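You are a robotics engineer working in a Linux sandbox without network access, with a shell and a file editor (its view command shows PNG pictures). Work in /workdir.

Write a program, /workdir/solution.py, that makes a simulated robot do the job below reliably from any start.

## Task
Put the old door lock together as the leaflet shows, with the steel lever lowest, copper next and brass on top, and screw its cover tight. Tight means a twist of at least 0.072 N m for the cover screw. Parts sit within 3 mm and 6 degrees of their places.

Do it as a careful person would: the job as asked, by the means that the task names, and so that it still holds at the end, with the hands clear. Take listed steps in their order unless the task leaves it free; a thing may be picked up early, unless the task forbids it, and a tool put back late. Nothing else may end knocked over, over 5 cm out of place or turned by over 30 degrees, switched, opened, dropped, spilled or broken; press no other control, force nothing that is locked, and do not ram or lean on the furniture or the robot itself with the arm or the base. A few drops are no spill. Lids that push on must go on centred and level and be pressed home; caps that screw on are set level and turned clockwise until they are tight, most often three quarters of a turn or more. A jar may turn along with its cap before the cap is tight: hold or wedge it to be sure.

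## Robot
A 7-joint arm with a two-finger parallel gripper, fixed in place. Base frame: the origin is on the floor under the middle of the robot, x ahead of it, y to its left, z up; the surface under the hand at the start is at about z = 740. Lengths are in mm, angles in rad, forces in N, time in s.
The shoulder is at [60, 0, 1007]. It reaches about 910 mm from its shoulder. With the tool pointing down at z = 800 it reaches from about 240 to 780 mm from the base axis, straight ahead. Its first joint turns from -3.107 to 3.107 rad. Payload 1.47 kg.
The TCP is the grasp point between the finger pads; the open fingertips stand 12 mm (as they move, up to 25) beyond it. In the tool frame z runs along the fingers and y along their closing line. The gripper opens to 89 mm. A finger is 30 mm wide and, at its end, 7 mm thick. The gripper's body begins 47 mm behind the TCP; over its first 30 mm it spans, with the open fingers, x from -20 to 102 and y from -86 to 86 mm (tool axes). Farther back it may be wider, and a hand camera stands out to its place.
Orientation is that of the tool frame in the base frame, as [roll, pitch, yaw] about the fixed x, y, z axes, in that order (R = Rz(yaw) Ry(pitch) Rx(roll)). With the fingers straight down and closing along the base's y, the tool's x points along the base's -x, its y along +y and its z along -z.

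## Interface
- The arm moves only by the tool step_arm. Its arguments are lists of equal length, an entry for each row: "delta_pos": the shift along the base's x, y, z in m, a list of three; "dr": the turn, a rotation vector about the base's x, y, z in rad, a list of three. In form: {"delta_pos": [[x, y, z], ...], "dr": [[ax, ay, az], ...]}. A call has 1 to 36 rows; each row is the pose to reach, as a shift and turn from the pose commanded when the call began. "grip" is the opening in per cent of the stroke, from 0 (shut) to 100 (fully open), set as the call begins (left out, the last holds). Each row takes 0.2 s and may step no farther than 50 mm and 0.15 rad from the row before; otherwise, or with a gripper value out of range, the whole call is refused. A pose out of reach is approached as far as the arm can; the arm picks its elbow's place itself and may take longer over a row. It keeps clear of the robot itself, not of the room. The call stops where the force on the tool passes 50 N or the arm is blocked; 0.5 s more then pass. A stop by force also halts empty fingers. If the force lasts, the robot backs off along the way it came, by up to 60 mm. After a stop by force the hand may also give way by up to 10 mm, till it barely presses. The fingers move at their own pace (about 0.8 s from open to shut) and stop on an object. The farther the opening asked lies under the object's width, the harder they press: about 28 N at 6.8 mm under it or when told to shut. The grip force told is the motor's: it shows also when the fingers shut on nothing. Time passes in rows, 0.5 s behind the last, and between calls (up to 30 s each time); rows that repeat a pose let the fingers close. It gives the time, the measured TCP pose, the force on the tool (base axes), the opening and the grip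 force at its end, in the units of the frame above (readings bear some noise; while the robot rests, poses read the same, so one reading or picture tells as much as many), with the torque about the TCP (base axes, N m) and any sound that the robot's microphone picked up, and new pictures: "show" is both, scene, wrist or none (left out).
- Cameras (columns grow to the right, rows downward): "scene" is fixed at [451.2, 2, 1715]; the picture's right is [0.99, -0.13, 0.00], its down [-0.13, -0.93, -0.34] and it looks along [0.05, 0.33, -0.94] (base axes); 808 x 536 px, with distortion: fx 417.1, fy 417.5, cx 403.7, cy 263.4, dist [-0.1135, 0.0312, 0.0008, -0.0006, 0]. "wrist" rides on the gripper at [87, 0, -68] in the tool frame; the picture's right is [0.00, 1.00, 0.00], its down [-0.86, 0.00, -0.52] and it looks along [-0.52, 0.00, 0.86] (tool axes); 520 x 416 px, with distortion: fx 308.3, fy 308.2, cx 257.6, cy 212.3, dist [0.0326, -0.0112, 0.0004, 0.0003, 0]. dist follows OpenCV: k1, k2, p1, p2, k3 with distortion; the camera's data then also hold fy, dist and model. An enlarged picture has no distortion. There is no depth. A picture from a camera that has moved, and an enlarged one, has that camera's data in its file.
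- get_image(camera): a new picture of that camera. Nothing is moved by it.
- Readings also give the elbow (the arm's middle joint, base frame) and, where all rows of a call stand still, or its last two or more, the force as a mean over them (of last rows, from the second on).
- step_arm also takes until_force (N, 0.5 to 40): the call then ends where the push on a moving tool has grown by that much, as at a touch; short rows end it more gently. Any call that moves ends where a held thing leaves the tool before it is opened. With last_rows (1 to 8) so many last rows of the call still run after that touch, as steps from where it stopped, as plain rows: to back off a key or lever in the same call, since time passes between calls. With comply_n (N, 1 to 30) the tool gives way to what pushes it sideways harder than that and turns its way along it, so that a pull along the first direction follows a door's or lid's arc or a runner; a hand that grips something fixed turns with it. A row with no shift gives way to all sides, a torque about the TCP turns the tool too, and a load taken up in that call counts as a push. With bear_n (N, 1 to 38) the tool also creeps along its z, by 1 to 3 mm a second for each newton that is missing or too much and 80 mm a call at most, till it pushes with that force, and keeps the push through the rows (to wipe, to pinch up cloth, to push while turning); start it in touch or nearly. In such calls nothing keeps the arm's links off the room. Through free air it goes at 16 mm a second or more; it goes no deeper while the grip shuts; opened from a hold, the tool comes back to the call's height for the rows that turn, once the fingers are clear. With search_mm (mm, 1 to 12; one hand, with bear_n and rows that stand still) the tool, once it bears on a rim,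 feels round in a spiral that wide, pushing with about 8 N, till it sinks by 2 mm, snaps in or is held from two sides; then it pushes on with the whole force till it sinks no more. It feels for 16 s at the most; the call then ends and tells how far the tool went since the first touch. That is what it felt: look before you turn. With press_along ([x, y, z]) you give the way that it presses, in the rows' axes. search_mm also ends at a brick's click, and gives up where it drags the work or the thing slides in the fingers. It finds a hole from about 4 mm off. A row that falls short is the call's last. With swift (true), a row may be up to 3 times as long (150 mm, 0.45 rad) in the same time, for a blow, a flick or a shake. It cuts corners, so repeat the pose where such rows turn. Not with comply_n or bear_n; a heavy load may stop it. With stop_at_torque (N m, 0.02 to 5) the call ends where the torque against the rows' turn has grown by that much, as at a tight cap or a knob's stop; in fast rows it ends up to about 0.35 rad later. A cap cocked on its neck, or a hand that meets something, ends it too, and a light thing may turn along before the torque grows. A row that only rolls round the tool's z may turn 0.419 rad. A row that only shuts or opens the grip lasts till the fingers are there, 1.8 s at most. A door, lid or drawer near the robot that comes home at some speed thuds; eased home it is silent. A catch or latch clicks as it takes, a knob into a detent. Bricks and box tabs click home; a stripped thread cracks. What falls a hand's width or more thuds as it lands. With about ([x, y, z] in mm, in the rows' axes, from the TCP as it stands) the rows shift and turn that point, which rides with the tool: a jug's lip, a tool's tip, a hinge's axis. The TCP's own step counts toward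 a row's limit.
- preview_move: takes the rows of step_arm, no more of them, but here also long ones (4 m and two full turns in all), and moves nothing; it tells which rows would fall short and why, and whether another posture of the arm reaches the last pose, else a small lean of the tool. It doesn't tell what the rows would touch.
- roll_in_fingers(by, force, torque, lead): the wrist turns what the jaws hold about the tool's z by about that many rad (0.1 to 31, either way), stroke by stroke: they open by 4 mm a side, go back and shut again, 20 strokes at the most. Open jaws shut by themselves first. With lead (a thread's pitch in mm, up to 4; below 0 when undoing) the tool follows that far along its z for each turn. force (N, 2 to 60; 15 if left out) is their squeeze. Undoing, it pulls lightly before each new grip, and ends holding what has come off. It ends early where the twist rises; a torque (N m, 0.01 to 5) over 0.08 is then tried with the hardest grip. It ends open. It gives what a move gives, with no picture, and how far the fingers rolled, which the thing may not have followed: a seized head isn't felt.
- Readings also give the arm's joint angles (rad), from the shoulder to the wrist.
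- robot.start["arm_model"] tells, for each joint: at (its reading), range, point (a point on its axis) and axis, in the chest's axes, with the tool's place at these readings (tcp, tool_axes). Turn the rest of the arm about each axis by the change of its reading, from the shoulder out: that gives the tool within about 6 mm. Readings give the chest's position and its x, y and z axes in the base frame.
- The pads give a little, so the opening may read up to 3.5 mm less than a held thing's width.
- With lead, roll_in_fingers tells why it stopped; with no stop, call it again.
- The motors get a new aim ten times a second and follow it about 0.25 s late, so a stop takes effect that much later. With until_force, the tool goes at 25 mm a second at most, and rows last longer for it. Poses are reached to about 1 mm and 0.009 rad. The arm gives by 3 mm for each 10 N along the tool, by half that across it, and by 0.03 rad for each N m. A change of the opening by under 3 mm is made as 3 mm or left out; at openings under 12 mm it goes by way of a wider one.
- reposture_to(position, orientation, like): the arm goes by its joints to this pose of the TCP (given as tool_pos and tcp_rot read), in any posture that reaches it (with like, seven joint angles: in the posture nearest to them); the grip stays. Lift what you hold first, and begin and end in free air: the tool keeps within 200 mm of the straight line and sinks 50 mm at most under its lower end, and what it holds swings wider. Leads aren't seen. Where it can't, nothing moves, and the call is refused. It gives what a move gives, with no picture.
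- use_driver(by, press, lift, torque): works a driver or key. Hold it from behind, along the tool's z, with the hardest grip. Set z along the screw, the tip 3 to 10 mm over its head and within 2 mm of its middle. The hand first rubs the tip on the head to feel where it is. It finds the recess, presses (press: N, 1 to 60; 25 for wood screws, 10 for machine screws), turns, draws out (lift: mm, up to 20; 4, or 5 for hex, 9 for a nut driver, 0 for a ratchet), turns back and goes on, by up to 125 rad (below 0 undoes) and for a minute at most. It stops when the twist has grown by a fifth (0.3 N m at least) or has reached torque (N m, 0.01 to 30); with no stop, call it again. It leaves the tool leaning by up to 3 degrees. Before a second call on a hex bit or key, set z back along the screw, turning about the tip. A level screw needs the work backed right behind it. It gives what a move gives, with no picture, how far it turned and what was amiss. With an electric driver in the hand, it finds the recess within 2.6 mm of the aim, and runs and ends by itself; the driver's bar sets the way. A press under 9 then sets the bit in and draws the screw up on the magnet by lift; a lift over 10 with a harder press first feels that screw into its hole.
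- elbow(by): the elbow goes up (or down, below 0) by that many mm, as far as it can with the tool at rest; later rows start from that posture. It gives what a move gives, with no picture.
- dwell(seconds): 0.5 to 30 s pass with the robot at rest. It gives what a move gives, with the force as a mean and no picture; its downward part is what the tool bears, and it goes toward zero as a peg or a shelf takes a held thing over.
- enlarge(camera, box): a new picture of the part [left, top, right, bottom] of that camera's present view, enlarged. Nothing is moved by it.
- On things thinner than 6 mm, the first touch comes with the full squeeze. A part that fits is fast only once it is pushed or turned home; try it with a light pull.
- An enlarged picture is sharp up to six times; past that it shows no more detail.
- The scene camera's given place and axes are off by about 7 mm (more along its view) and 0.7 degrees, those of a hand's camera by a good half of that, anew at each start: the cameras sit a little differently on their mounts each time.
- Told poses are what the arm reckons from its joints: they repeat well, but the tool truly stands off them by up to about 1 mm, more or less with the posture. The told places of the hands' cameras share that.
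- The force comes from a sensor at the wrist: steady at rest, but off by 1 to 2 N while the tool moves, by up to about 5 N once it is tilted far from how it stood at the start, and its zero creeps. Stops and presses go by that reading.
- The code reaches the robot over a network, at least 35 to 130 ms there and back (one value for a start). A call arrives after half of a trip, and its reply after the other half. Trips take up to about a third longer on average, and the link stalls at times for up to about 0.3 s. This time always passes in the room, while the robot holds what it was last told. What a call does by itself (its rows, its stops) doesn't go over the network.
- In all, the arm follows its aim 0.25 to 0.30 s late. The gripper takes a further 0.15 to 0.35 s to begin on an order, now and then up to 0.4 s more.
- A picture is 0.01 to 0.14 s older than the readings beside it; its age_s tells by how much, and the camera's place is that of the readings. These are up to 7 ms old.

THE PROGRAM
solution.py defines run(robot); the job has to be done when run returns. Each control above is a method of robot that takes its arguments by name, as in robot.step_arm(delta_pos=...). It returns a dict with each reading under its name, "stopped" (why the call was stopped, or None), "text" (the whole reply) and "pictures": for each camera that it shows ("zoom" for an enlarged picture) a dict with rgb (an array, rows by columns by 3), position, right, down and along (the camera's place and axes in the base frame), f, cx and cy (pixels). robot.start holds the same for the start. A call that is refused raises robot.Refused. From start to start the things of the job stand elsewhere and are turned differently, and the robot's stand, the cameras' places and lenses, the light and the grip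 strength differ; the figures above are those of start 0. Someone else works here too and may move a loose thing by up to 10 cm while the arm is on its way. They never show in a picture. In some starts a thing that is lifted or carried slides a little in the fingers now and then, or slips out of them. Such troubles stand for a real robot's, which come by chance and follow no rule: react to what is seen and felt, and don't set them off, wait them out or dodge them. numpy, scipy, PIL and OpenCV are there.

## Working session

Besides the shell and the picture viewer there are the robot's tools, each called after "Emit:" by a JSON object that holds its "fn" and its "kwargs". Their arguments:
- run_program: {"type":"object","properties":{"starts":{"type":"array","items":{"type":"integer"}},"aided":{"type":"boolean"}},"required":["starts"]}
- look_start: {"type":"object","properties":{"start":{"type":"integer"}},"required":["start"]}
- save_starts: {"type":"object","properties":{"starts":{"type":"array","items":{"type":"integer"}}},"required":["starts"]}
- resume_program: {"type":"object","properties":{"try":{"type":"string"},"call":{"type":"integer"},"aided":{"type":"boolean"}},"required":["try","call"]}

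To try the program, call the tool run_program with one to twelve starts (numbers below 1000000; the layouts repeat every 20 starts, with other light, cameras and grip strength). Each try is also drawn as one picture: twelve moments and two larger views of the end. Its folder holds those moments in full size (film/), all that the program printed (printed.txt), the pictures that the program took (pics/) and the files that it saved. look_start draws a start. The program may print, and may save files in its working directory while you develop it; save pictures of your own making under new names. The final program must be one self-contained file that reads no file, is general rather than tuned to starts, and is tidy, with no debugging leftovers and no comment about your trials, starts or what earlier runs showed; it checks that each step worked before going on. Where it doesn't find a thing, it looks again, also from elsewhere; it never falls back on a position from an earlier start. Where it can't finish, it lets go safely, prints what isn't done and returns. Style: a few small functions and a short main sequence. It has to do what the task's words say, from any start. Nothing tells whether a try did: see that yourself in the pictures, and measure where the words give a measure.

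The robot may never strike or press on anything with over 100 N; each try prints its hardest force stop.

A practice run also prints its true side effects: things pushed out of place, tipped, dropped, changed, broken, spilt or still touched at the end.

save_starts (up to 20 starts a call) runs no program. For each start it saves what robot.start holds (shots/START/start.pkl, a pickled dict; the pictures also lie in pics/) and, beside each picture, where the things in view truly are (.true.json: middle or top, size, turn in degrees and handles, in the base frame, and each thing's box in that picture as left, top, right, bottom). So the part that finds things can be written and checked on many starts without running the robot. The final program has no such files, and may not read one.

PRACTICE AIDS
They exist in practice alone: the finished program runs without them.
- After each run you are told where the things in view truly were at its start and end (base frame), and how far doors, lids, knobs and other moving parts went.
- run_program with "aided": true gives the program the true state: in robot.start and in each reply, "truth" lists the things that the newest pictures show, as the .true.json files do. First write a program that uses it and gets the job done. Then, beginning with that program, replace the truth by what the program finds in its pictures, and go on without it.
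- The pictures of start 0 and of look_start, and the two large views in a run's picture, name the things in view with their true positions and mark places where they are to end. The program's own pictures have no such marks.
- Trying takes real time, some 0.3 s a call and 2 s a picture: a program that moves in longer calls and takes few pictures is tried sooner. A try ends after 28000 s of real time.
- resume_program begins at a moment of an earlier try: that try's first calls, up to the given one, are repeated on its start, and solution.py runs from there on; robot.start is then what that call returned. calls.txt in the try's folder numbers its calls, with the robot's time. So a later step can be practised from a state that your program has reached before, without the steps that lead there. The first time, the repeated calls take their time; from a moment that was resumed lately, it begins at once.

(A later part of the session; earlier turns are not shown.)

Emit:
{"fn": "run_program", "kwargs": {"starts": [40,41,44,46,47,49,50,53], "aided": true}}

```text
start 40: the program ran to its end; ended at 1469 s after 584 calls; force stops 1, the hardest at 50 N; side effects: none; picture: runs/031_start40/film.png
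truly, at the start (base frame, mm): latch bolt middle [450.0, 659.0, 747.0], turned -43.0 degrees; dead bolt middle [300.0, 596.0, 748.0], turned -42.0 degrees; spindle hub middle [585.0, 406.0, 750.0], turned -23.0 degrees; steel lever middle [219.0, 481.0, 755.0], turned -45.0 degrees; copper lever middle [258.0, 520.0, 755.0], turned -45.0 degrees; brass lever middle [179.0, 441.0, 755.0], turned -45.0 degrees; lock cover middle [526.0, 131.0, 748.0], turned -48.0 degrees; knob rose middle [656.0, 323.0, 744.0], turned -17.0 degrees; door knob middle [668.0, 194.0, 781.0], turned -45.0 degrees; door key middle [612.0, 251.0, 777.0], turned -45.0 degrees; cover screw middle [566.0, 297.0, 766.0], turned -45.0 degrees; cross screwdriver middle [319.0, 300.0, 755.0], turned 136.0 degrees; acorn finial middle [21.0, 622.0, 778.0], turned -45.0 degrees; acorn finial middle [64.0, 665.0, 778.0], turned -45.0 degrees; end post middle [113.0, 714.0, 820.0], turned -45.0 degrees; end post middle [159.0, 760.0, 820.0], turned -45.0 degrees
truly, at the end (base frame, mm): latch bolt middle [418.0, 431.0, 768.0], turned -45.0 degrees; dead bolt middle [402.0, 382.0, 769.0], turned -45.0 degrees; spindle hub middle [471.0, 376.0, 771.0], turned 135.0 degrees; steel lever middle [417.0, 367.0, 765.0], turned -46.0 degrees; copper lever middle [416.0, 367.0, 768.0], turned -46.0 degrees; brass lever middle [349.0, 481.0, 741.0], turned 5.0 degrees; lock cover middle [526.0, 131.0, 748.0], turned -48.0 degrees; knob rose middle [656.0, 323.0, 744.0], turned -17.0 degrees; door knob middle [668.0, 194.0, 781.0], turned -45.0 degrees; door key middle [612.0, 251.0, 777.0], turned -45.0 degrees; cover screw middle [566.0, 297.0, 766.0], turned -45.0 degrees; cross screwdriver middle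 [319.0, 300.0, 755.0], turned 136.0 degrees; leaflet middle [715.0, 508.0, 873.0], turned -38.0 degrees
Mishap with the dead bolt: it was no longer where it had been seen
Mishap with the dead bolt: stopped in row 9: the held thing left the tool; the commanded p
DROP latch bolt share 0.94 at [-200.  161.   11.]
Mishap with the latch bolt: released
DROP copper lever share 0.07 at [-221.  -20.   36.]
Mishap with the copper lever: released
Mishap with the copper lever: stopped in row 6: the held thing left the tool; the commande
DROP brass lever share 0.77 at [-49. -43.  27.]
Mishap with the brass lever: released
Mishap with the brass lever: the fingers did not shut on it
Mishap with the brass lever: the fingers did not shut on it
Mishap with the brass lever: stopped in row 8: the held thing left the tool; the commanded
Mishap with the brass lever: something was in the way of the fingers
Not done:
The lock is put together; its screw held 0.00 N m.

start 41: the program ran to its end; ended at 1490 s after 604 calls; force stops 2, the hardest at 64 N; side effects: none; picture: runs/031_start41/film.png
truly, at the start (base frame, mm): latch bolt middle [347.0, 672.0, 747.0], turned -23.0 degrees; dead bolt middle [318.0, 572.0, 748.0], turned -33.0 degrees; spindle hub middle [612.0, 363.0, 750.0], turned -59.0 degrees; steel lever middle [219.0, 481.0, 755.0], turned -45.0 degrees; copper lever middle [258.0, 520.0, 755.0], turned -45.0 degrees; brass lever middle [179.0, 441.0, 755.0], turned -45.0 degrees; lock cover middle [541.0, 119.0, 748.0], turned -25.0 degrees; knob rose middle [732.0, 298.0, 744.0], turned -35.0 degrees; door knob middle [668.0, 194.0, 781.0], turned -45.0 degrees; door key middle [612.0, 251.0, 777.0], turned -45.0 degrees; cover screw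 middle [566.0, 297.0, 766.0], turned -45.0 degrees; cross screwdriver middle [310.0, 267.0, 755.0], turned 134.0 degrees; acorn finial middle [21.0, 622.0, 778.0], turned -45.0 degrees
truly, at the end (base frame, mm): latch bolt middle [417.0, 432.0, 768.0], turned -45.0 degrees; dead bolt middle [400.0, 384.0, 769.0], turned -45.0 degrees; spindle hub middle [493.0, 368.0, 774.0], turned -39.0 degrees; steel lever middle [390.0, 371.0, 765.0], turned -28.0 degrees; copper lever middle [415.0, 366.0, 768.0], turned -44.0 degrees; brass lever middle [416.0, 366.0, 771.0], turned -45.0 degrees; lock cover middle [541.0, 119.0, 748.0], turned -25.0 degrees; knob rose middle [732.0, 298.0, 744.0], turned -35.0 degrees; door knob middle [668.0, 194.0, 781.0], turned -45.0 degrees; door key middle [612.0, 251.0, 777.0], turned -45.0 degrees; cover screw middle [566.0, 297.0, 766.0], turned -45.0 degrees; cross screwdriver middle [310.0, 267.0, 755.0], turned 134.0 degrees; leaflet middle [682.0, 599.0, 873.0], turned -55.0 degrees
DROP hub share 0.95 at [54. 47. 34.]
Mishap with the hub: released
Mishap with the hub: something was in the way of the fingers
Mishap with the hub: something was in the way of the fingers
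Mishap with the hub: something was in the way of the fingers
Mishap with the hub: something was in the way of the fingers
Not done:
DROP latch bolt share 0.86 at [-240.  141.   11.]
Mishap with the latch bolt: released
DROP steel lever share 0.97 at [-28. -24.  26.]
Mishap with the steel lever: released
Mishap with the steel lever: stopped in row 7: the force on the tool passed its limit at 6
Mishap with the steel lever: something was in the way of the fingers
Mishap with the steel lever: stopped in row 7: the force on the tool passed its limit at 5
Mishap with the steel lever: it was no longer where it had been seen
Not done:
DROP brass lever share 0.62 at [-97. -69.  29.]
Mishap with the brass lever: released
The lock is put together; its screw held 0.00 N m.

start 44: the program ran to its end; ended at 1144 s after 505 calls; force stops 0; side effects: none; picture: runs/031_start44/film.png
truly, at the start (base frame, mm): latch bolt middle [693.0, 211.0, 747.0], turned -93.0 degrees; dead bolt middle [636.0, 192.0, 748.0], turned -82.0 degrees; spindle hub middle [698.0, -226.0, 750.0], turned -57.0 degrees; steel lever middle [495.0, 185.0, 755.0], turned -90.0 degrees; copper lever middle [557.0, 185.0, 755.0], turned -89.0 degrees; brass lever middle [438.0, 185.0, 755.0], turned -90.0 degrees; lock cover middle [471.0, -289.0, 748.0], turned -78.0 degrees; knob rose middle [789.0, -243.0, 744.0], turned -80.0 degrees; door knob middle [610.0, -335.0, 781.0], turned -90.0 degrees; door key middle [610.0, -255.0, 777.0], turned -90.0 degrees; cover screw middle [610.0, -190.0, 766.0], turned -90.0 degrees; cross screwdriver middle [433.0, -53.0, 755.0], turned 91.0 degrees
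truly, at the end (base frame, mm): latch bolt middle [599.0, 11.0, 768.0], turned -90.0 degrees; dead bolt middle [554.0, -14.0, 769.0], turned -90.0 degrees; spindle hub middle [600.0, -66.0, 771.0], turned 90.0 degrees; steel lever middle [554.0, -34.0, 765.0], turned -90.0 degrees; copper lever middle [552.0, -35.0, 768.0], turned -90.0 degrees; brass lever middle [553.0, -35.0, 771.0], turned -90.0 degrees; lock cover middle [471.0, -289.0, 748.0], turned -78.0 degrees; knob rose middle [789.0, -243.0, 744.0], turned -80.0 degrees; door knob middle [610.0, -335.0, 781.0], turned -90.0 degrees; door key middle [610.0, -255.0, 777.0], turned -90.0 degrees; cover screw middle [610.0, -190.0, 766.0], turned -90.0 degrees; leaflet middle [836.0, 39.0, 873.0], turned -90.0 degrees; cross screwdriver middle [433.0, -53.0, 755.0], turned 91.0 degrees
DROP hub share 0.70 at [82. 60. 34.]
Mishap with the hub: released
DROP dead bolt share 0.04 at [-226.   66.   35.]
Mishap with the dead bolt: released
DROP steel lever share 0.82 at [-54. -30.  28.]
Mishap with the steel lever: released
DROP copper lever share 0.75 at [-56. -16.  27.]
Mishap with the copper lever: released
The lock is put together; its screw held 0.00 N m.

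start 46: the program ran to its end; ended at 1749 s after 674 calls; force stops 0; side effects: none; picture: runs/031_start46/film.png
truly, at the start (base frame, mm): latch bolt middle [402.0, 619.0, 747.0], turned -51.0 degrees; dead bolt middle [318.0, 559.0, 748.0], turned -32.0 degrees; spindle hub middle [598.0, 365.0, 750.0], turned -29.0 degrees; steel lever middle [219.0, 481.0, 755.0], turned -45.0 degrees; copper lever middle [256.0, 531.0, 755.0], turned -45.0 degrees; brass lever middle [179.0, 441.0, 755.0], turned -45.0 degrees; lock cover middle [544.0, 149.0, 748.0], turned -52.0 degrees; knob rose middle [674.0, 333.0, 744.0], turned -58.0 degrees; door knob middle [668.0, 194.0, 781.0], turned -45.0 degrees; door key middle [612.0, 251.0, 777.0], turned -45.0 degrees; cover screw middle [566.0, 297.0, 766.0], turned -45.0 degrees; acorn finial middle [21.0, 622.0, 778.0], turned -45.0 degrees; acorn finial middle [64.0, 665.0, 778.0], turned -45.0 degrees; cross screwdriver middle [336.0, 268.0, 755.0], turned 142.0 degrees; end post middle [113.0, 714.0, 820.0], turned -45.0 degrees
truly, at the end (base frame, mm): latch bolt middle [402.0, 619.0, 747.0], turned -51.0 degrees; dead bolt middle [318.0, 559.0, 748.0], turned -32.0 degrees; spindle hub middle [623.0, 374.0, 751.0], turned -105.0 degrees; steel lever middle [219.0, 481.0, 755.0], turned -45.0 degrees; copper lever middle [256.0, 531.0, 755.0], turned -45.0 degrees; brass lever middle [179.0, 441.0, 755.0], turned -45.0 degrees; lock cover middle [428.0, 378.0, 785.0], turned -45.0 degrees; knob rose middle [518.0, 369.0, 778.0], turned -15.0 degrees; door knob middle [472.0, 376.0, 801.0], turned -45.0 degrees; door key middle [400.0, 346.0, 794.0], turned -44.0 degrees; cover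 screw middle [409.0, 410.0, 779.0], turned 150.0 degrees; cross screwdriver middle [336.0, 268.0, 755.0], turned 142.0 degrees; leaflet middle [704.0, 531.0, 873.0], turned -49.0 degrees
Mishap with the hub: stopped in row 7: the held thing left the tool; the commanded pose is
Mishap with the hub: the fingers did not shut on it
Mishap with the hub: the fingers did not shut on it
Mishap with the hub: the fingers did not shut on it
Mishap with the hub: the fingers did not shut on it
Not done:
DROP screw share 0.09 at [153.  39.  55.]
Mishap with the screw: released
DROP rose share 0.82 at [66. 51. 50.]
Mishap with the rose: released
Mishap with the rose: it was not found
Mishap with the rose: it was not found
Mishap with the rose: it was not found
Mishap with the rose: it was not found
Not done:
DROP knob share 0.11 at [301.  39.  82.]
Mishap with the knob: released
The lock is put together; its screw held 0.00 N m.

start 47: the program ran to its end; ended at 1443 s after 613 calls; force stops 3, the hardest at 66 N; side effects: none; picture: runs/031_start47/film.png
truly, at the start (base frame, mm): latch bolt middle [292.0, 642.0, 747.0], turned -49.0 degrees; dead bolt middle [318.0, 545.0, 748.0], turned -46.0 degrees; spindle hub middle [679.0, 337.0, 750.0], turned -42.0 degrees; steel lever middle [219.0, 481.0, 755.0], turned -45.0 degrees; copper lever middle [258.0, 520.0, 755.0], turned -45.0 degrees; brass lever middle [179.0, 441.0, 755.0], turned -45.0 degrees; lock cover middle [560.0, 147.0, 748.0], turned -45.0 degrees; knob rose middle [734.0, 315.0, 744.0], turned -43.0 degrees; door knob middle [668.0, 194.0, 781.0], turned -45.0 degrees; door key middle [612.0, 251.0, 777.0], turned -45.0 degrees; cover screw middle [566.0, 297.0, 766.0],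 turned -45.0 degrees; cross screwdriver middle [333.0, 249.0, 755.0], turned 137.0 degrees
truly, at the end (base frame, mm): latch bolt middle [417.0, 432.0, 768.0], turned -45.0 degrees; dead bolt middle [400.0, 384.0, 769.0], turned -45.0 degrees; spindle hub middle [471.0, 377.0, 771.0], turned -45.0 degrees; steel lever middle [388.0, 372.0, 765.0], turned -29.0 degrees; copper lever middle [415.0, 367.0, 769.0], turned -47.0 degrees; brass lever middle [415.0, 366.0, 772.0], turned -45.0 degrees; lock cover middle [560.0, 147.0, 748.0], turned -45.0 degrees; knob rose middle [734.0, 315.0, 744.0], turned -43.0 degrees; door knob middle [668.0, 194.0, 781.0], turned -45.0 degrees; door key middle [612.0, 251.0, 777.0], turned -45.0 degrees; cover screw middle [566.0, 297.0, 766.0], turned -45.0 degrees; leaflet middle [593.0, 615.0, 873.0], turned -40.0 degrees; cross screwdriver middle [333.0, 249.0, 755.0], turned 137.0 degrees
DROP dead bolt share 0.85 at [-71.   0.  33.]
Mishap with the dead bolt: released
DROP latch bolt share 0.65 at [-152.   56.   43.]
Mishap with the latch bolt: released
Mishap with the latch bolt: stopped in row 10: the held thing left the tool; the commanded
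DROP steel lever share 0.97 at [-28. -24.  27.]
Mishap with the steel lever: released
Mishap with the steel lever: stopped in row 6: the force on the tool passed its limit at 5
Mishap with the steel lever: stopped in row 7: the force on the tool passed its limit at 5
Mishap with the steel lever: stopped in row 7: the force on the tool passed its limit at 6
Mishap with the steel lever: it is not in the fingers
Not done:
DROP copper lever share 0.99 at [ -0. -17.  27.]
Mishap with the copper lever: released
The lock is put together; its screw held 0.00 N m.

start 49: the program ran to its end; ended at 1511 s after 577 calls; force stops 0; side effects: none; picture: runs/031_start49/film.png
truly, at the start (base frame, mm): latch bolt middle [387.0, 653.0, 747.0], turned -53.0 degrees; dead bolt middle [275.0, 628.0, 748.0], turned -47.0 degrees; spindle hub middle [671.0, 331.0, 750.0], turned -60.0 degrees; steel lever middle [219.0, 481.0, 755.0], turned -45.0 degrees; copper lever middle [258.0, 520.0, 755.0], turned -45.0 degrees; brass lever middle [187.0, 435.0, 755.0], turned -48.0 degrees; lock cover middle [539.0, 135.0, 748.0], turned -65.0 degrees; knob rose middle [759.0, 316.0, 744.0], turned -71.0 degrees; door knob middle [668.0, 194.0, 781.0], turned -45.0 degrees; door key middle [612.0, 251.0, 777.0], turned -45.0 degrees; cover screw middle [566.0, 297.0, 766.0], turned -45.0 degrees; cross screwdriver middle [333.0, 290.0, 755.0], turned 130.0 degrees
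truly, at the end (base frame, mm): latch bolt middle [387.0, 653.0, 747.0], turned -53.0 degrees; dead bolt middle [275.0, 628.0, 748.0], turned -47.0 degrees; steel lever middle [219.0, 481.0, 755.0], turned -45.0 degrees; copper lever middle [258.0, 520.0, 755.0], turned -45.0 degrees; brass lever middle [187.0, 435.0, 755.0], turned -48.0 degrees; lock cover middle [428.0, 378.0, 785.0], turned -45.0 degrees; knob rose middle [472.0, 376.0, 785.0], turned -60.0 degrees; door knob middle [472.0, 377.0, 801.0], turned 47.0 degrees; door key middle [399.0, 347.0, 795.0], turned -47.0 degrees; cover screw middle [409.0, 410.0, 779.0], turned 88.0 degrees; cross screwdriver middle [333.0, 290.0, 755.0], turned 130.0 degrees; leaflet middle [652.0, 575.0, 873.0], turned -45.0 degrees
DROP cover share 0.89 at [ 27. -10.  43.]
Mishap with the cover: released
Mishap with the key: stopped in row 9: the held thing left the tool; the commanded pose is
Mishap with the key: it was no longer where it had been seen
DROP knob share 0.64 at [152.  33.  82.]
Mishap with the knob: released
Mishap with the knob: stopped in row 8: the held thing left the tool; the commanded pose i
Mishap with the knob: stopped in row 12: the held thing left the tool; the commanded pose 
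The lock is put together; its screw held 0.00 N m.

start 50: the program ran to its end; ended at 1564 s after 566 calls; force stops 0; side effects: none; picture: runs/031_start50/film.png
truly, at the start (base frame, mm): latch bolt middle [394.0, 559.0, 747.0], turned -37.0 degrees; dead bolt middle [269.0, 612.0, 748.0], turned -50.0 degrees; spindle hub middle [636.0, 335.0, 750.0], turned -23.0 degrees; steel lever middle [219.0, 481.0, 755.0], turned -45.0 degrees; copper lever middle [258.0, 520.0, 755.0], turned -45.0 degrees; brass lever middle [175.0, 451.0, 755.0], turned -48.0 degrees; lock cover middle [548.0, 143.0, 748.0], turned -60.0 degrees; knob rose middle [680.0, 291.0, 744.0], turned -22.0 degrees; door knob middle [668.0, 194.0, 781.0], turned -45.0 degrees; door key middle [612.0, 251.0, 777.0], turned -45.0 degrees; cover screw middle [566.0, 297.0, 766.0], turned -45.0 degrees; cross screwdriver middle [350.0, 266.0, 755.0], turned 123.0 degrees
truly, at the end (base frame, mm): latch bolt middle [394.0, 559.0, 747.0], turned -37.0 degrees; dead bolt middle [269.0, 612.0, 748.0], turned -50.0 degrees; steel lever middle [219.0, 481.0, 755.0], turned -45.0 degrees; copper lever middle [258.0, 520.0, 755.0], turned -45.0 degrees; brass lever middle [175.0, 451.0, 755.0], turned -48.0 degrees; lock cover middle [429.0, 378.0, 785.0], turned -45.0 degrees; knob rose middle [473.0, 377.0, 785.0], turned 1.0 degrees; door knob middle [473.0, 377.0, 801.0], turned 54.0 degrees; door key middle [329.0, 317.0, 750.0], turned -18.0 degrees; cover screw middle [409.0, 410.0, 779.0], turned 89.0 degrees; cross screwdriver middle [349.0, 267.0, 755.0], turned 125.0 degrees; leaflet middle [566.0, 638.0, 873.0], turned -36.0 degrees
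Mishap with the hub: it was no longer where it had been seen
DROP cover share 0.08 at [252. -82.  42.]
Mishap with the cover: released
DROP key share 0.96 at [ 31. -32.  68.]
Mishap with the key: released
Mishap with the key: something was in the way of the fingers
Mishap with the key: something was in the way of the fingers
Mishap with the key: something was in the way of the fingers
Mishap with the key: stopped in row 3: the held thing left the tool; the commanded pose is
Not done:
DROP knob share 0.64 at [151.  33.  82.]
Mishap with the knob: released
The lock is put together; its screw held 0.00 N m.

start 53: the program ran to its end; ended at 1085 s after 442 calls; force stops 0; side effects: none; picture: runs/031_start53/film.png
truly, at the start (base frame, mm): latch bolt middle [416.0, 553.0, 747.0], turned -44.0 degrees; dead bolt middle [325.0, 542.0, 748.0], turned -55.0 degrees; spindle hub middle [590.0, 383.0, 750.0], turned -60.0 degrees; steel lever middle [214.0, 489.0, 755.0], turned -45.0 degrees; copper lever middle [268.0, 516.0, 755.0], turned -44.0 degrees; brass lever middle [179.0, 441.0, 755.0], turned -45.0 degrees; lock cover middle [496.0, 147.0, 748.0], turned -59.0 degrees; knob rose middle [751.0, 295.0, 744.0], turned -46.0 degrees; door knob middle [668.0, 194.0, 781.0], turned -45.0 degrees; door key middle [612.0, 251.0, 777.0], turned -45.0 degrees; cover screw middle [566.0, 297.0, 766.0], turned -45.0 degrees; cross screwdriver middle [312.0, 318.0, 755.0], turned 134.0 degrees; acorn finial middle [21.0, 622.0, 778.0], turned -45.0 degrees; acorn finial middle [64.0, 665.0, 778.0], turned -45.0 degrees; end post middle [113.0, 714.0, 820.0], turned -45.0 degrees; end post middle [159.0, 760.0, 820.0], turned -45.0 degrees
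truly, at the end (base frame, mm): latch bolt middle [416.0, 553.0, 747.0], turned -44.0 degrees; dead bolt middle [325.0, 542.0, 748.0], turned -55.0 degrees; steel lever middle [214.0, 489.0, 755.0], turned -45.0 degrees; copper lever middle [268.0, 516.0, 755.0], turned -44.0 degrees; brass lever middle [179.0, 441.0, 755.0], turned -45.0 degrees; lock cover middle [428.0, 379.0, 785.0], turned -45.0 degrees; knob rose middle [471.0, 377.0, 785.0], turned -24.0 degrees; door knob middle [472.0, 377.0, 801.0], turned 46.0 degrees; door key middle [401.0, 346.0, 794.0], turned -45.0 degrees; cover screw middle [409.0, 410.0, 779.0], turned 15.0 degrees; cross screwdriver middle [312.0, 318.0, 755.0], turned 134.0 degrees; leaflet middle [592.0, 630.0, 873.0], turned -41.0 degrees
DROP screw share 0.90 at [-27.  10.  55.]
Mishap with the screw: released
DROP key share 0.68 at [ 85. -11.  68.]
Mishap with the key: released
DROP knob share 0.70 at [121.  33.  82.]
Mishap with the knob: released
The lock is put together; its screw held 0.00 N m.
```

```bash
cd /workdir; cat dev/brief.sh; cat dev/mix.py; awk '/DROP steel/,/Not done/' runs/031_start47/debug.txt | grep -v "^      \[\|colour\|match\|guess\|  over" | cut -c1-260 | head -90
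```

```text
#!/bin/bash
# brief.sh RUN 'from-regex' lines
awk "/$2/{f=1} f" /workdir/runs/$1/debug.txt | grep -v -E '^      \[|guess|    match|    colour|^  over|== pick|   check|STOP' | sed -e 's/ F \[.*\] w/ w/' -e 's/array//g' -e 's/np.float64//g' -e 's/  */ /g' | cut -c1-200 | head -${3:-40}
"""mix.py cols RUN:n,n RUN:n ... : overlays from several runs"""
from show import *
ims=[]
for a in sys.argv[2:]:
    run,ns=a.split(':'); L=log(run)
    for n in eval('['+ns+']'):
        e=L[n]; ims.append(draw(pics(e)[-1],globals()[e['shape']],e['R'],others(e),f"{n} {e['shape']} {e['fit']:.2f}"))
cols=int(sys.argv[1]); w=min(1040,2000//cols)
sheet(ims,'/workdir/pics/a.png',cols,(w,w*4//5))
DROP steel lever share 0.97 at [-28. -24.  27.]
Mishap with the steel lever: released
   unwind [0.302, 0.314, 0.567, 2.072, -0.225, 0.813, -1.351]
       -> [0.717, -0.332, 0.089, 2.1, -0.007, 0.958, 0.086]
  changes [-28. -25.] [[-28, -26]]
  inspected steel lever 0.68 (array([383.4, 373.8, 771.2]), 'up', array([-0.  ,  0.58,  0.82]), -29, 'log', 786) [([383.0, 375.0, 770.0], -29.0, 'tilt', 35, [761.0, 778.0])]
== pick steel lever 763.8
   plan GRAB 63.7 tip [-30.  -7.  -4.] pitch 0 slant 0 roll 66 play 9 clash [0, 5, 64] up [-0.    0.58  0.82]
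   lowered -0.57 [0.55 1.35] t 804.7 F [-0.2, 1.4, 2.5] M [0.0, -0.11, 0.05] w 73.3
   shut 56.1
   STOP stopped in row 6: the force on the tool passed its limit at 50 N (the readings are from after the stop); the commanded pose is now the measured one t 812.4 F [1.2, -1.9, 2.6] M [-0.05, 0.06, 0.4] w 52.5
Mishap with the steel lever: stopped in row 6: the force on the tool passed its limit at 50 N (the readings are from after the stop); the commanded pose is now the measured one
== lay steel lever at [-100. -120.] 0 tilt 26 fall 0 lean -18 roll 36 rest [0. 0. 1.]
   lowered -3.20 [ 0.46 -0.23] t 824.4 F [-0.2, 0.4, 0.5] M [-0.05, -0.02, -0.01] w 53.5
   unwind [0.792, 0.319, 0.346, 2.14, -0.279, 1.007, -0.25]
       -> [0.703, -0.332, 0.098, 2.103, 0.002, 0.951, 0.077]
  changes [-100. -120.] [[-40, -30], [-196, -74]]
  inspected steel lever 0.74 (array([383.8, 372.9, 770.9]), 'up', array([-0.02,  0.54,  0.84]), -30, 'log', 909) [([384.0, 375.0, 769.0], -30.0, 'tilt', 33, [761.0, 778.0])]
== pick steel lever 883.0
   plan GRAB 63.7 tip [-33.  -5.  -5.] pitch 0 slant 0 roll 66 play 9 clash [0, 4, 152] up [-0.02  0.54  0.84]
   lowered -1.38 [0.25 0.69] t 921.9 F [0.1, 0.4, 1.8] M [0.02, -0.11, 0.03] w 73.3
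   shut 54.1
   STOP stopped in row 7: the force on the tool passed its limit at 50 N (the readings are from after the stop); the commanded pose is now the measured one t 929.7 F [2.0, 2.6, -4.1] M [0.07, -0.18, 0.17] w 53.5
Mishap with the steel lever: stopped in row 7: the force on the tool passed its limit at 50 N (the readings are from after the stop); the commanded pose is now the measured one
== lay steel lever at [-220.   60.] 0 tilt 24 fall 0 lean -18 roll 30 rest [0. 0. 1.]
   lowered -1.01 [0.67 0.18] t 941.6 F [-0.1, 0.0, 0.1] M [-0.08, 0.01, 0.01] w 53.5
   unwind [1.103, 1.072, 0.248, 0.864, -0.325, 1.525, -0.283]
       -> [0.723, -0.335, 0.086, 2.105, -0.01, 0.951, 0.091]
  changes [-220.   60.] [[-36, -26]]
  inspected steel lever 0.79 (array([383.4, 373.2, 769.9]), 'up', array([0.  , 0.46, 0.89]), -31, 'log', 1032) [([384.0, 375.0, 768.0], -30.0, 'tilt', 28, [761.0, 776.0])]
== pick steel lever 1000.3
   plan GRAB 63.5 tip [-33.  -4.  -5.] pitch 0 slant 0 roll 65 play 9 clash [0, 4, 179] up [0.   0.46 0.89]
   lowered -0.73 [0.17 1.71] t 1041.9 F [0.3, 0.4, 3.1] M [-0.05, -0.16, 0.01] w 73.3
   shut 54.5
   STOP stopped in row 7: the force on the tool passed its limit at 66 N (the readings are from after the stop); the commanded pose is now the measured one t 1049.7 F [-0.1, -2.3, 19.6] M [0.55, -1.24, -0.17] w 63.7
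Mishap with the steel lever: stopped in row 7: the force on the tool passed its limit at 66 N (the readings are from after the stop); the commanded pose is now the measured one
== lay steel lever at [-220.   60.] 0 tilt 21 fall 0 lean -15 roll 32 rest [0. 0. 1.]
   lowered -1.66 [ 1.43 -0.12] t 1063.9 F [-0.3, -0.8, 2.5] M [-0.07, -0.03, -0.02] w 52.8
   unwind [1.061, 1.0, 0.283, 1.007, -0.34, 1.412, -0.298]
       -> [0.689, -0.337, 0.113, 2.105, 0.002, 0.953, 0.08]
  changes [-220.   60.] [[-36, -26], [-200, -70]]
  inspected steel lever 0.78 (array([383.4, 373.1, 769.9]), 'up', array([0.01, 0.47, 0.88]), -31, 'log', 1155) [([383.0, 375.0, 768.0], -31.0, 'tilt', 28, [761.0, 776.0])]
== pick steel lever 1124.2
   plan GRAB 63.2 tip [-33.  -4.  -5.] pitch 0 slant 0 roll 65 play 9 clash [0, 4, 176] up [0.01 0.47 0.88]
   lowered -0.62 [0.34 0.02] t 1165.6 F [0.2, 0.1, 2.7] M [-0.06, -0.12, -0.01] w 72.3
   shut 54.5
Mishap with the steel lever: it is not in the fingers
Not done: too many mishaps with the steel lever
```

```bash
cd /workdir; awk '/DROP hub/,/Not done/' runs/031_start41/debug.txt | grep -v "^      \[\|colour\|match\|guess\|  over" | cut -c1-260 | head -50; echo; echo ======= 46; awk '/pick hub/,/Not done/' runs/031_start46/debug.txt | grep -v "^      \[\|colour\|match\|guess\|  over" | cut -c1-260 | head -70
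```

```text
DROP hub share 0.95 at [54. 47. 34.]
Mishap with the hub: released
   unwind [0.84, 0.489, -0.161, 1.735, 0.103, 0.925, -0.091]
       -> [0.723, -0.33, 0.087, 2.101, -0.01, 0.953, 0.091]
  changes [54. 48.] [[56, 38], [-48, 70], [220, -134], [68, -122]]
  inspected hub 0.69 (array([492.3, 368.1, 775.7]), 'up', array([-0.03, -0.48,  0.88]), 140, 'log', 357) [([493.0, 368.0, 774.0], -39.0, 'tilt', 29, [756.0, 792.0])]
== pick hub 252.3
   plan pinch 22 tip [ 0. -8.  6.] pitch 36 slant 1 roll 14 play 5 clash [7, 15, 82] up [-0.03 -0.48  0.88]
   lowered 9.21 [5.38 0.31] t 295.3 F [-0.2, -0.1, 1.8] M [-0.05, 0.02, -0.05] w 26.9
Mishap with the hub: something was in the way of the fingers
   unwind [0.274, 0.332, 0.435, 2.384, 0.113, -0.169, -0.361]
       -> [0.726, -0.333, 0.086, 2.105, -0.01, 0.948, 0.086]
  changes [53. 39.] [[56, 38], [68, -126], [-60, 14], [-232, -110]]
  inspected hub 0.69 (array([493. , 368.3, 775.5]), 'up', array([0.03, 0.48, 0.88]), -40, 'log', 505) [([493.0, 368.0, 774.0], -39.0, 'tilt', 29, [756.0, 792.0])]
== pick hub 367.5
   plan WORK 22 tip [0. 2. 9.] pitch 44 slant 1 roll 15 play 5 clash [15, 25, 87] up [0.03 0.48 0.88]
   lowered 11.02 [7.6  0.23] t 410.9 F [-0.5, 0.1, 2.5] M [-0.1, 0.02, -0.07] w 27.1
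Mishap with the hub: something was in the way of the fingers
   unwind [0.112, 0.387, 0.567, 2.48, 0.019, -0.412, -0.346]
       -> [0.724, -0.33, 0.087, 2.101, -0.01, 0.953, 0.089]
  changes [53. 40.] [[56, 34], [-228, -110], [-128, 6], [-64, 14]]
  inspected hub 0.69 (array([493.2, 368.2, 775.7]), 'up', array([0.02, 0.48, 0.88]), -40, 'log', 653) [([493.0, 368.0, 774.0], -39.0, 'tilt', 29, [756.0, 792.0])]
== pick hub 486.6
   plan pinch 22 tip [ 0. -7. 12.] pitch -27 slant 1 roll 13 play 5 clash [12, 25, 91] up [0.02 0.48 0.88]
   lowered 9.49 [-3.93  0.59] t 530.0 F [-1.0, -0.9, 0.5] M [0.02, -0.06, 0.01] w 27.6
Mishap with the hub: something was in the way of the fingers
   unwind [0.721, 0.93, 0.045, 0.993, -0.113, 1.679, -0.098]
       -> [0.702, -0.333, 0.106, 2.103, -0.002, 0.949, 0.08]
  changes [54. 40.] [[56, 34]]
  inspected hub 0.69 (array([492.3, 367.8, 775.9]), 'up', array([-0.03, -0.48,  0.88]), 140, 'log', 801) [([493.0, 368.0, 774.0], -39.0, 'tilt', 29, [756.0, 792.0])]
== pick hub 601.9
   plan pinch 22 tip [ 0. -8.  6.] pitch 36 slant 1 roll 14 play 5 clash [7, 16, 78] up [-0.03 -0.48  0.88]
   lowered 8.74 [ 4.94 -0.71] t 644.9 F [-0.4, -0.3, 1.6] M [0.0, 0.03, -0.03] w 27.1
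Mishap with the hub: something was in the way of the fingers
Not done: too many mishaps with the hub

======= 46
== pick hub 177.7
   plan WORK 22 tip [0. 2. 5.] pitch 0 slant 0 roll 29 play 9 clash [0, 0, 0] up [-0.  0.  1.]
   lowered 0.62 [ 0.09 -0.33] t 195.8 F [0.1, -0.1, 0.1] M [0.02, 0.01, 0.0] w 31.2
   shut 22.0
   STOP stopped in row 7: the held thing left the tool; the commanded pose is now the measured one t 199.1 F [-0.2, -0.2, 0.5] M [0.04, -0.03, -0.01] w 0.0
Mishap with the hub: stopped in row 7: the held thing left the tool; the commanded pose is now the measured one
   unwind [0.543, 0.749, 0.086, 1.314, -0.072, 1.08, -0.429]
       -> [0.721, -0.325, 0.089, 2.096, -0.007, 0.949, 0.091]
  changes [130. 111.] [[148, 122], [68, -38]]
  inspected hub 0.64 (array([619.2, 359.1, 752.5]), 'up', array([-0.97, -0.25,  0.  ]), -101, 'log', 361) [([619.0, 359.0, 751.0], -102.0, 'tilt', 90, [735.0, 767.0])]
== pick hub 274.0
   plan pinch 37.5 tip [ 9.  5. 10.] pitch 0 slant -12 roll -41 play 9 clash [0, 0, 0] up [-0.97 -0.25  0.  ]
   lowered 2.89 [ 0.25 -0.64] t 318.3 F [-0.6, -0.7, 0.9] M [0.03, -0.03, 0.0] w 46.4
   shut 21.7
Mishap with the hub: the fingers did not shut on it
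   unwind [0.546, 0.74, -0.024, 1.501, 0.253, 0.773, 0.559]
       -> [0.717, -0.323, 0.091, 2.094, -0.003, 0.955, 0.089]
  changes [149. 121.] [[152, 114], [68, 98]]
  inspected hub 0.66 (array([616.6, 349. , 752. ]), 'up', array([-0.91,  0.42,  0.  ]), 78, 'log', 509) [([616.0, 349.0, 751.0], 78.0, 'tilt', 90, [733.0, 769.0])]
== pick hub 394.1
   plan pinch 37.5 tip [ 9. -5. 10.] pitch 0 slant 2 roll -41 play 9 clash [0, 0, 0] up [-0.91  0.42  0.  ]
   lowered -1.14 [ 0.34 -0.73] t 439.6 F [0.3, 0.1, 2.0] M [-0.08, 0.01, 0.0] w 45.6
   shut 21.7
Mishap with the hub: the fingers did not shut on it
   unwind [0.653, 0.86, -0.129, 1.264, 0.084, 1.047, 0.723]
       -> [0.768, -0.323, 0.049, 2.096, -0.028, 0.951, 0.103]
  changes [154. 112.] [[140, 134], [-224, -106]]
  inspected hub 0.64 (array([622. , 376.7, 751.9]), 'up', array([-0.91, -0.42, -0.  ]), -101, 'log', 657) [([622.0, 376.0, 751.0], -102.0, 'tilt', 90, [733.0, 769.0])]
== pick hub 516.2
   plan pinch 37.5 tip [ 9.  5. 10.] pitch 0 slant -2 roll -43 play 9 clash [0, 0, 0] up [-0.91 -0.42 -0.  ]
   lowered -1.70 [ 0.31 -0.7 ] t 561.5 F [-0.8, 1.0, 1.4] M [-0.07, 0.01, -0.01] w 46.7
   shut 21.7
Mishap with the hub: the fingers did not shut on it
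   unwind [0.651, 0.89, -0.108, 1.22, 0.124, 1.011, 0.728]
       -> [0.757, -0.323, 0.059, 2.096, -0.024, 0.953, 0.105]
  changes [139. 135.] [[152, 118], [220, -158]]
  inspected hub 0.65 (array([617.9, 356. , 752.1]), 'up', array([-0.91,  0.42, -0.  ]), 77, 'log', 805) [([617.0, 356.0, 751.0], 78.0, 'tilt', 90, [734.0, 769.0])]
== pick hub 637.4
   plan pinch 37.5 tip [ 7. -3.  7.] pitch -9 slant 2 roll -43 play 9 clash [0, 0, 0] up [-0.91  0.42 -0.  ]
   lowered -1.55 [0.13 0.11] t 681.1 F [0.0, 1.1, 1.7] M [0.04, -0.06, 0.02] w 46.4
   shut 21.7
Mishap with the hub: the fingers did not shut on it
Not done: too many mishaps with the hub
```

```bash
cd /workdir; python3 dev/mix.py 3 031_start47:786,1155 031_start41:357 031_start46:361,509,657; awk '/DROP brass/,/Not done/' runs/031_start40/debug.txt | grep -v "^      \[\|colour\|match\|guess\|  over\|unwind\|   ->" | cut -c1-230 | head -50; echo ==== 50;  awk '/DROP key/,/Not done/' runs/031_start50/debug.txt | grep -v "^      \[\|colour\|match\|guess\|  over\|unwind\|   ->" | cut -c1-230 | head -50; echo ==== 46;  awk '/DROP rose/,/Not done/' runs/031_start46/debug.txt | grep -v "^      \[\|colour\|guess\|  over\|unwind\|   ->" | cut -c1-200 | head -50
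```

```text
DROP brass lever share 0.77 at [-49. -43.  27.]
Mishap with the brass lever: released
  changes [-49. -43.] [[-48, -42]]
  inspected brass lever 0.58 (array([365.7, 380. , 777.7]), 'up', array([-0.25, -0.37,  0.9 ]), -47, 'log', 932) [([365.0, 382.0, 777.0], -47.0, 'tilt', 27, [761.0, 794.0])]
== pick brass lever 1046.0
   plan pinch 24 tip [-66.   0.   0.] pitch 18 slant -22 roll 87 play 9 clash [0, 0, 29] up [-0.25 -0.37  0.9 ]
   lowered 2.61 [ 1.06 -0.25] t 1093.9 F [-0.3, 0.2, 0.1] M [-0.11, -0.05, 0.06] w 32.6
   shut 0.0
Mishap with the brass lever: the fingers did not shut on it
  changes [-47. -42.] [[-44, -42]]
  inspected brass lever 0.57 (array([366.2, 379. , 778.1]), 'up', array([-0.25, -0.36,  0.9 ]), -43, 'log', 1055) [([366.0, 381.0, 777.0], -43.0, 'tilt', 26, [761.0, 794.0])]
== pick brass lever 1161.9
   plan pinch 24 tip [-66.   0.   0.] pitch -18 slant 21 roll -90 play 9 clash [0, 1, 28] up [-0.25 -0.36  0.9 ]
   lowered 2.34 [-0.82 -0.4 ] t 1206.5 F [-0.3, 0.1, 0.6] M [-0.06, -0.09, 0.03] w 33.3
   shut 0.0
Mishap with the brass lever: the fingers did not shut on it
  changes [-46. -42.] [[-44, -42], [-52, -146]]
  inspected brass lever 0.57 (array([366.4, 377.8, 778. ]), 'up', array([-0.25, -0.36,  0.9 ]), -41, 'log', 1178) [([366.0, 379.0, 777.0], -41.0, 'tilt', 26, [761.0, 794.0])]
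== pick brass lever 1271.1
   plan pinch 24 tip [-62.   0.  -1.] pitch 9 slant -21 roll 94 play 9 clash [0, 11, 37] up [-0.25 -0.36  0.9 ]
   lowered 2.17 [-0.13 -0.01] t 1318.1 F [-0.5, 0.3, 0.7] M [-0.1, -0.09, 0.05] w 32.6
   shut 23.0
   held [ 0.02 -0.4  -0.03] [ 0.06 -0.09 -0.39] t 1322.2 F [-0.7, 0.3, -0.8] M [-0.06, -0.08, 0.04] w 23.0
== lay brass lever at [-160.   40.] 0 tilt 0 fall 0 lean -6 roll 75 rest [0. 0. 1.]
   STOP stopped in row 8: the held thing left the tool; the commanded pose is now the measured one t 1331.8 F [-0.2, 0.8, -0.1] M [-0.12, -0.04, 0.0] w 0.0
Mishap with the brass lever: stopped in row 8: the held thing left the tool; the commanded pose is now the measured one
  changes [-142.   27.] [[-136, 22]]
  inspected brass lever 0.66 (array([349.5, 479.6, 742.3]), 'up', array([-0., -0.,  1.]), 5, 'log', 1306) [([349.0, 481.0, 741.0], 5.0, 'tilt', 0, [740.0, 743.0])]
== pick brass lever 1395.4
   plan WORK 28 tip [-25.  -2.  -2.] pitch 0 slant 0 roll 131 play 9 clash [0, 3, 10] up [-0. -0.  1.]
   lowered 5.88 [0.18 0.81] t 1435.9 F [-1.8, 2.1, -1.2] M [-0.01, 0.0, -0.02] w 36.5
Mishap with the brass lever: something was in the way of the fingers
Not done: too many mishaps with the brass lever
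==== 50
DROP key share 0.96 at [ 31. -32.  68.]
Mishap with the key: released
  changes [ 31. -32.] [[40, 18], [-48, -106], [100, -150]]
  inspected key 0.48 (array([305.9, 324.1, 753.2]), 'up', array([ 0.21, -0.94, -0.27]), -50, 'log', 702) [([307.0, 324.0, 752.0], -51.0, 'tilt', 106, [737.0, 767.0])]
== pick key 638.2
   plan pinch 28 tip [ 0. -2. 63.] pitch 9 slant 12 roll -6 play 9 clash [0, 14, 194] up [ 0.21 -0.94 -0.27]
   lowered 13.89 [ 2.03 -0.29] t 680.9 F [-0.3, -1.2, 0.1] M [0.11, -0.05, 0.04] w 36.8
Mishap with the key: something was in the way of the fingers
  changes [ -47. -124.] [[-48, -122], [36, 22], [100, -146]]
  inspected key 0.49 (array([305.5, 324.5, 752.7]), 'up', array([ 0.22, -0.95, -0.24]), -51, 'log', 1007) [([307.0, 324.0, 752.0], -51.0, 'tilt', 106, [737.0, 767.0])]
== pick key 789.2
   plan pinch 28 tip [ 0. -2. 63.] pitch 9 slant 12 roll -7 play 9 clash [0, 5, 180] up [ 0.22 -0.95 -0.24]
   lowered 14.15 [ 1.96 -0.56] t 832.1 F [-0.2, -1.4, 1.1] M [0.13, -0.01, 0.02] w 36.4
Mishap with the key: something was in the way of the fingers
  changes [ -48. -124.] [[-52, -122], [36, 22]]
  inspected key 0.49 (array([305.6, 324.4, 752.7]), 'up', array([ 0.22, -0.94, -0.25]), -51, 'log', 1312) [([307.0, 324.0, 752.0], -51.0, 'tilt', 106, [737.0, 767.0])]
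== pick key 935.2
   plan pinch 28 tip [ 0. -2. 63.] pitch 9 slant 13 roll -7 play 9 clash [0, 5, 181] up [ 0.22 -0.94 -0.25]
   lowered 14.03 [ 1.92 -0.25] t 976.9 F [0.1, -1.5, 0.8] M [0.17, 0.02, 0.03] w 36.4
Mishap with the key: something was in the way of the fingers
  changes [ -48. -124.] [[-52, -122], [36, 22]]
  inspected key 0.48 (array([305.6, 324.3, 753.1]), 'up', array([ 0.21, -0.94, -0.26]), -51, 'log', 1617) [([307.0, 324.0, 752.0], -51.0, 'tilt', 106, [737.0, 767.0])]
== pick key 1078.8
   plan pinch 28 tip [ 0. -9. 63.] pitch 36 slant 12 roll -4 play 5 clash [1, 26, 225] up [ 0.21 -0.94 -0.26]
   lowered 0.08 [-0.19 -0.13] t 1123.6 F [0.0, -1.9, 0.8] M [0.18, -0.04, 0.11] w 32.8
   shut 26.8
   STOP stopped in row 3: the held thing left the tool; the commanded pose is now the measured one t 1126.3 F [-0.1, -1.4, -0.3] M [0.18, -0.06, 0.11] w 0.0
Mishap with the key: stopped in row 3: the held thing left the tool; the commanded pose is now the measured one
Not done: too many mishaps with the key
==== 46
DROP rose share 0.82 at [66. 51. 50.]
Mishap with the rose: released
    match rose 0.01 [675. 333. 746.] [ 0. -0.  1.]
  changes [67. 52.] [[68, 50], [44, -38], [52, -186], [-36, -122]]
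    match rose 0.19 [520. 368. 782.] [ 0.11 -0.27  0.96]
    match rose 0.18 [523. 369. 783.] [-0.03  0.03  1.  ]
    match rose 0.22 [520. 369. 781.] [ 0.41 -0.03  0.91]
    match rose 0.22 [520. 369. 781.] [ 0.41 -0.01  0.91]
    match rose 0.23 [518. 369. 780.] [0.6  0.06 0.8 ]
    match rose 0.16 [520. 369. 785.] [-0. -0.  1.]
  inspected rose 0.23 (array([517.8, 368.7, 779.8]), 'up', array([-0.6 , -0.07,  0.8 ]), -3, 'log', 1287) [([518.0, 369.0, 778.0], -15.0, 'tilt', 52, [753.0, 803.0])]
    match rose 0.0 [433. 321. 746.] [0. 0. 1.]
    match rose 0.01 [334. 209. 746.] [0.01 0.01 1.  ]
    match rose 0.04 [318. 307. 745.] [-0.02  0.02  1.  ]
  found rose None [([518.0, 369.0, 778.0], -15.0, 'tilt', 52, [753.0, 803.0])]
Mishap with the rose: it was not found
    match rose 0.01 [673. 334. 746.] [ 0. -0.  1.]
  changes [67. 52.] [[68, 50], [52, -186], [76, -38], [-52, -186]]
    match rose 0.19 [519. 369. 780.] [ 0.09 -0.28 -0.96]
    match rose 0.18 [524. 370. 785.] [-0.06 -0.01  1.  ]
    match rose 0.22 [521. 370. 784.] [ 0.37 -0.04  0.93]
    match rose 0.22 [520. 369. 781.] [ 0.4  -0.03  0.92]
    match rose 0.23 [519. 369. 777.] [ 0.62 -0.02  0.79]
    match rose 0.18 [523. 370. 783.] [-0.  0.  1.]
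  inspected rose 0.23 (array([519. , 369.4, 777.1]), 'up', array([0.62, 0.01, 0.79]), 177, 'log', 1414) [([518.0, 369.0, 778.0], -15.0, 'tilt', 52, [753.0, 803.0])]
    match rose 0.01 [326. 201. 747.] [0.01 0.01 1.  ]
    match rose 0.01 [456. 299. 746.] [0. 0. 1.]
    match rose 0.01 [251. 275. 747.] [0.   0.01 1.  ]
  found rose None [([518.0, 369.0, 778.0], -15.0, 'tilt', 52, [753.0, 803.0])]
Mishap with the rose: it was not found
    match rose 0.02 [676. 334. 746.] [ 0. -0.  1.]
  changes [67. 52.] [[68, 50], [288, -62], [340, -150]]
    match rose 0.19 [519. 370. 781.] [ 0.1   0.22 -0.97]
    match rose 0.17 [519. 368. 781.] [ 0.05 -0.25  0.97]
    match rose 0.2 [521. 369. 784.] [ 0.35 -0.18  0.92]
    match rose 0.2 [521. 369. 784.] [ 0.35 -0.18  0.92]
    match rose 0.21 [520. 369. 780.] [ 0.47 -0.11  0.88]
    match rose 0.15 [521. 369. 786.] [ 0. -0.  1.]
  inspected rose 0.21 (array([519.7, 368.9, 780.3]), 'up', array([0.24, 0.41, 0.88]), 103, 'log', 1541) [([518.0, 369.0, 778.0], -15.0, 'tilt', 52, [753.0, 803.0])]
    match rose 0.01 [587. 138. 746.] [-0.  0.  1.]
    match rose 0.01 [570.  24. 745.] [0. 0. 1.]
    match rose 0.1 [611. 380. 746.] [-0.  0.  1.]
    match rose 0.1 [611. 380. 746.] [-0.  0.  1.]
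    match rose 0.08 [617. 376. 746.] [-0. -0.  1.]
    match rose 0.08 [616. 377. 746.] [-0.  0.  1.]
    match rose 0.08 [616. 377. 746.] [-0.  0.  1.]
    match rose 0.08 [617. 376. 746.] [0. 0. 1.]
  found rose None [([518.0, 369.0, 778.0], -15.0, 'tilt', 52, [753.0, 803.0])]
Mishap with the rose: it was not found
    match rose 0.01 [676. 335. 746.] [ 0. -0.  1.]
```

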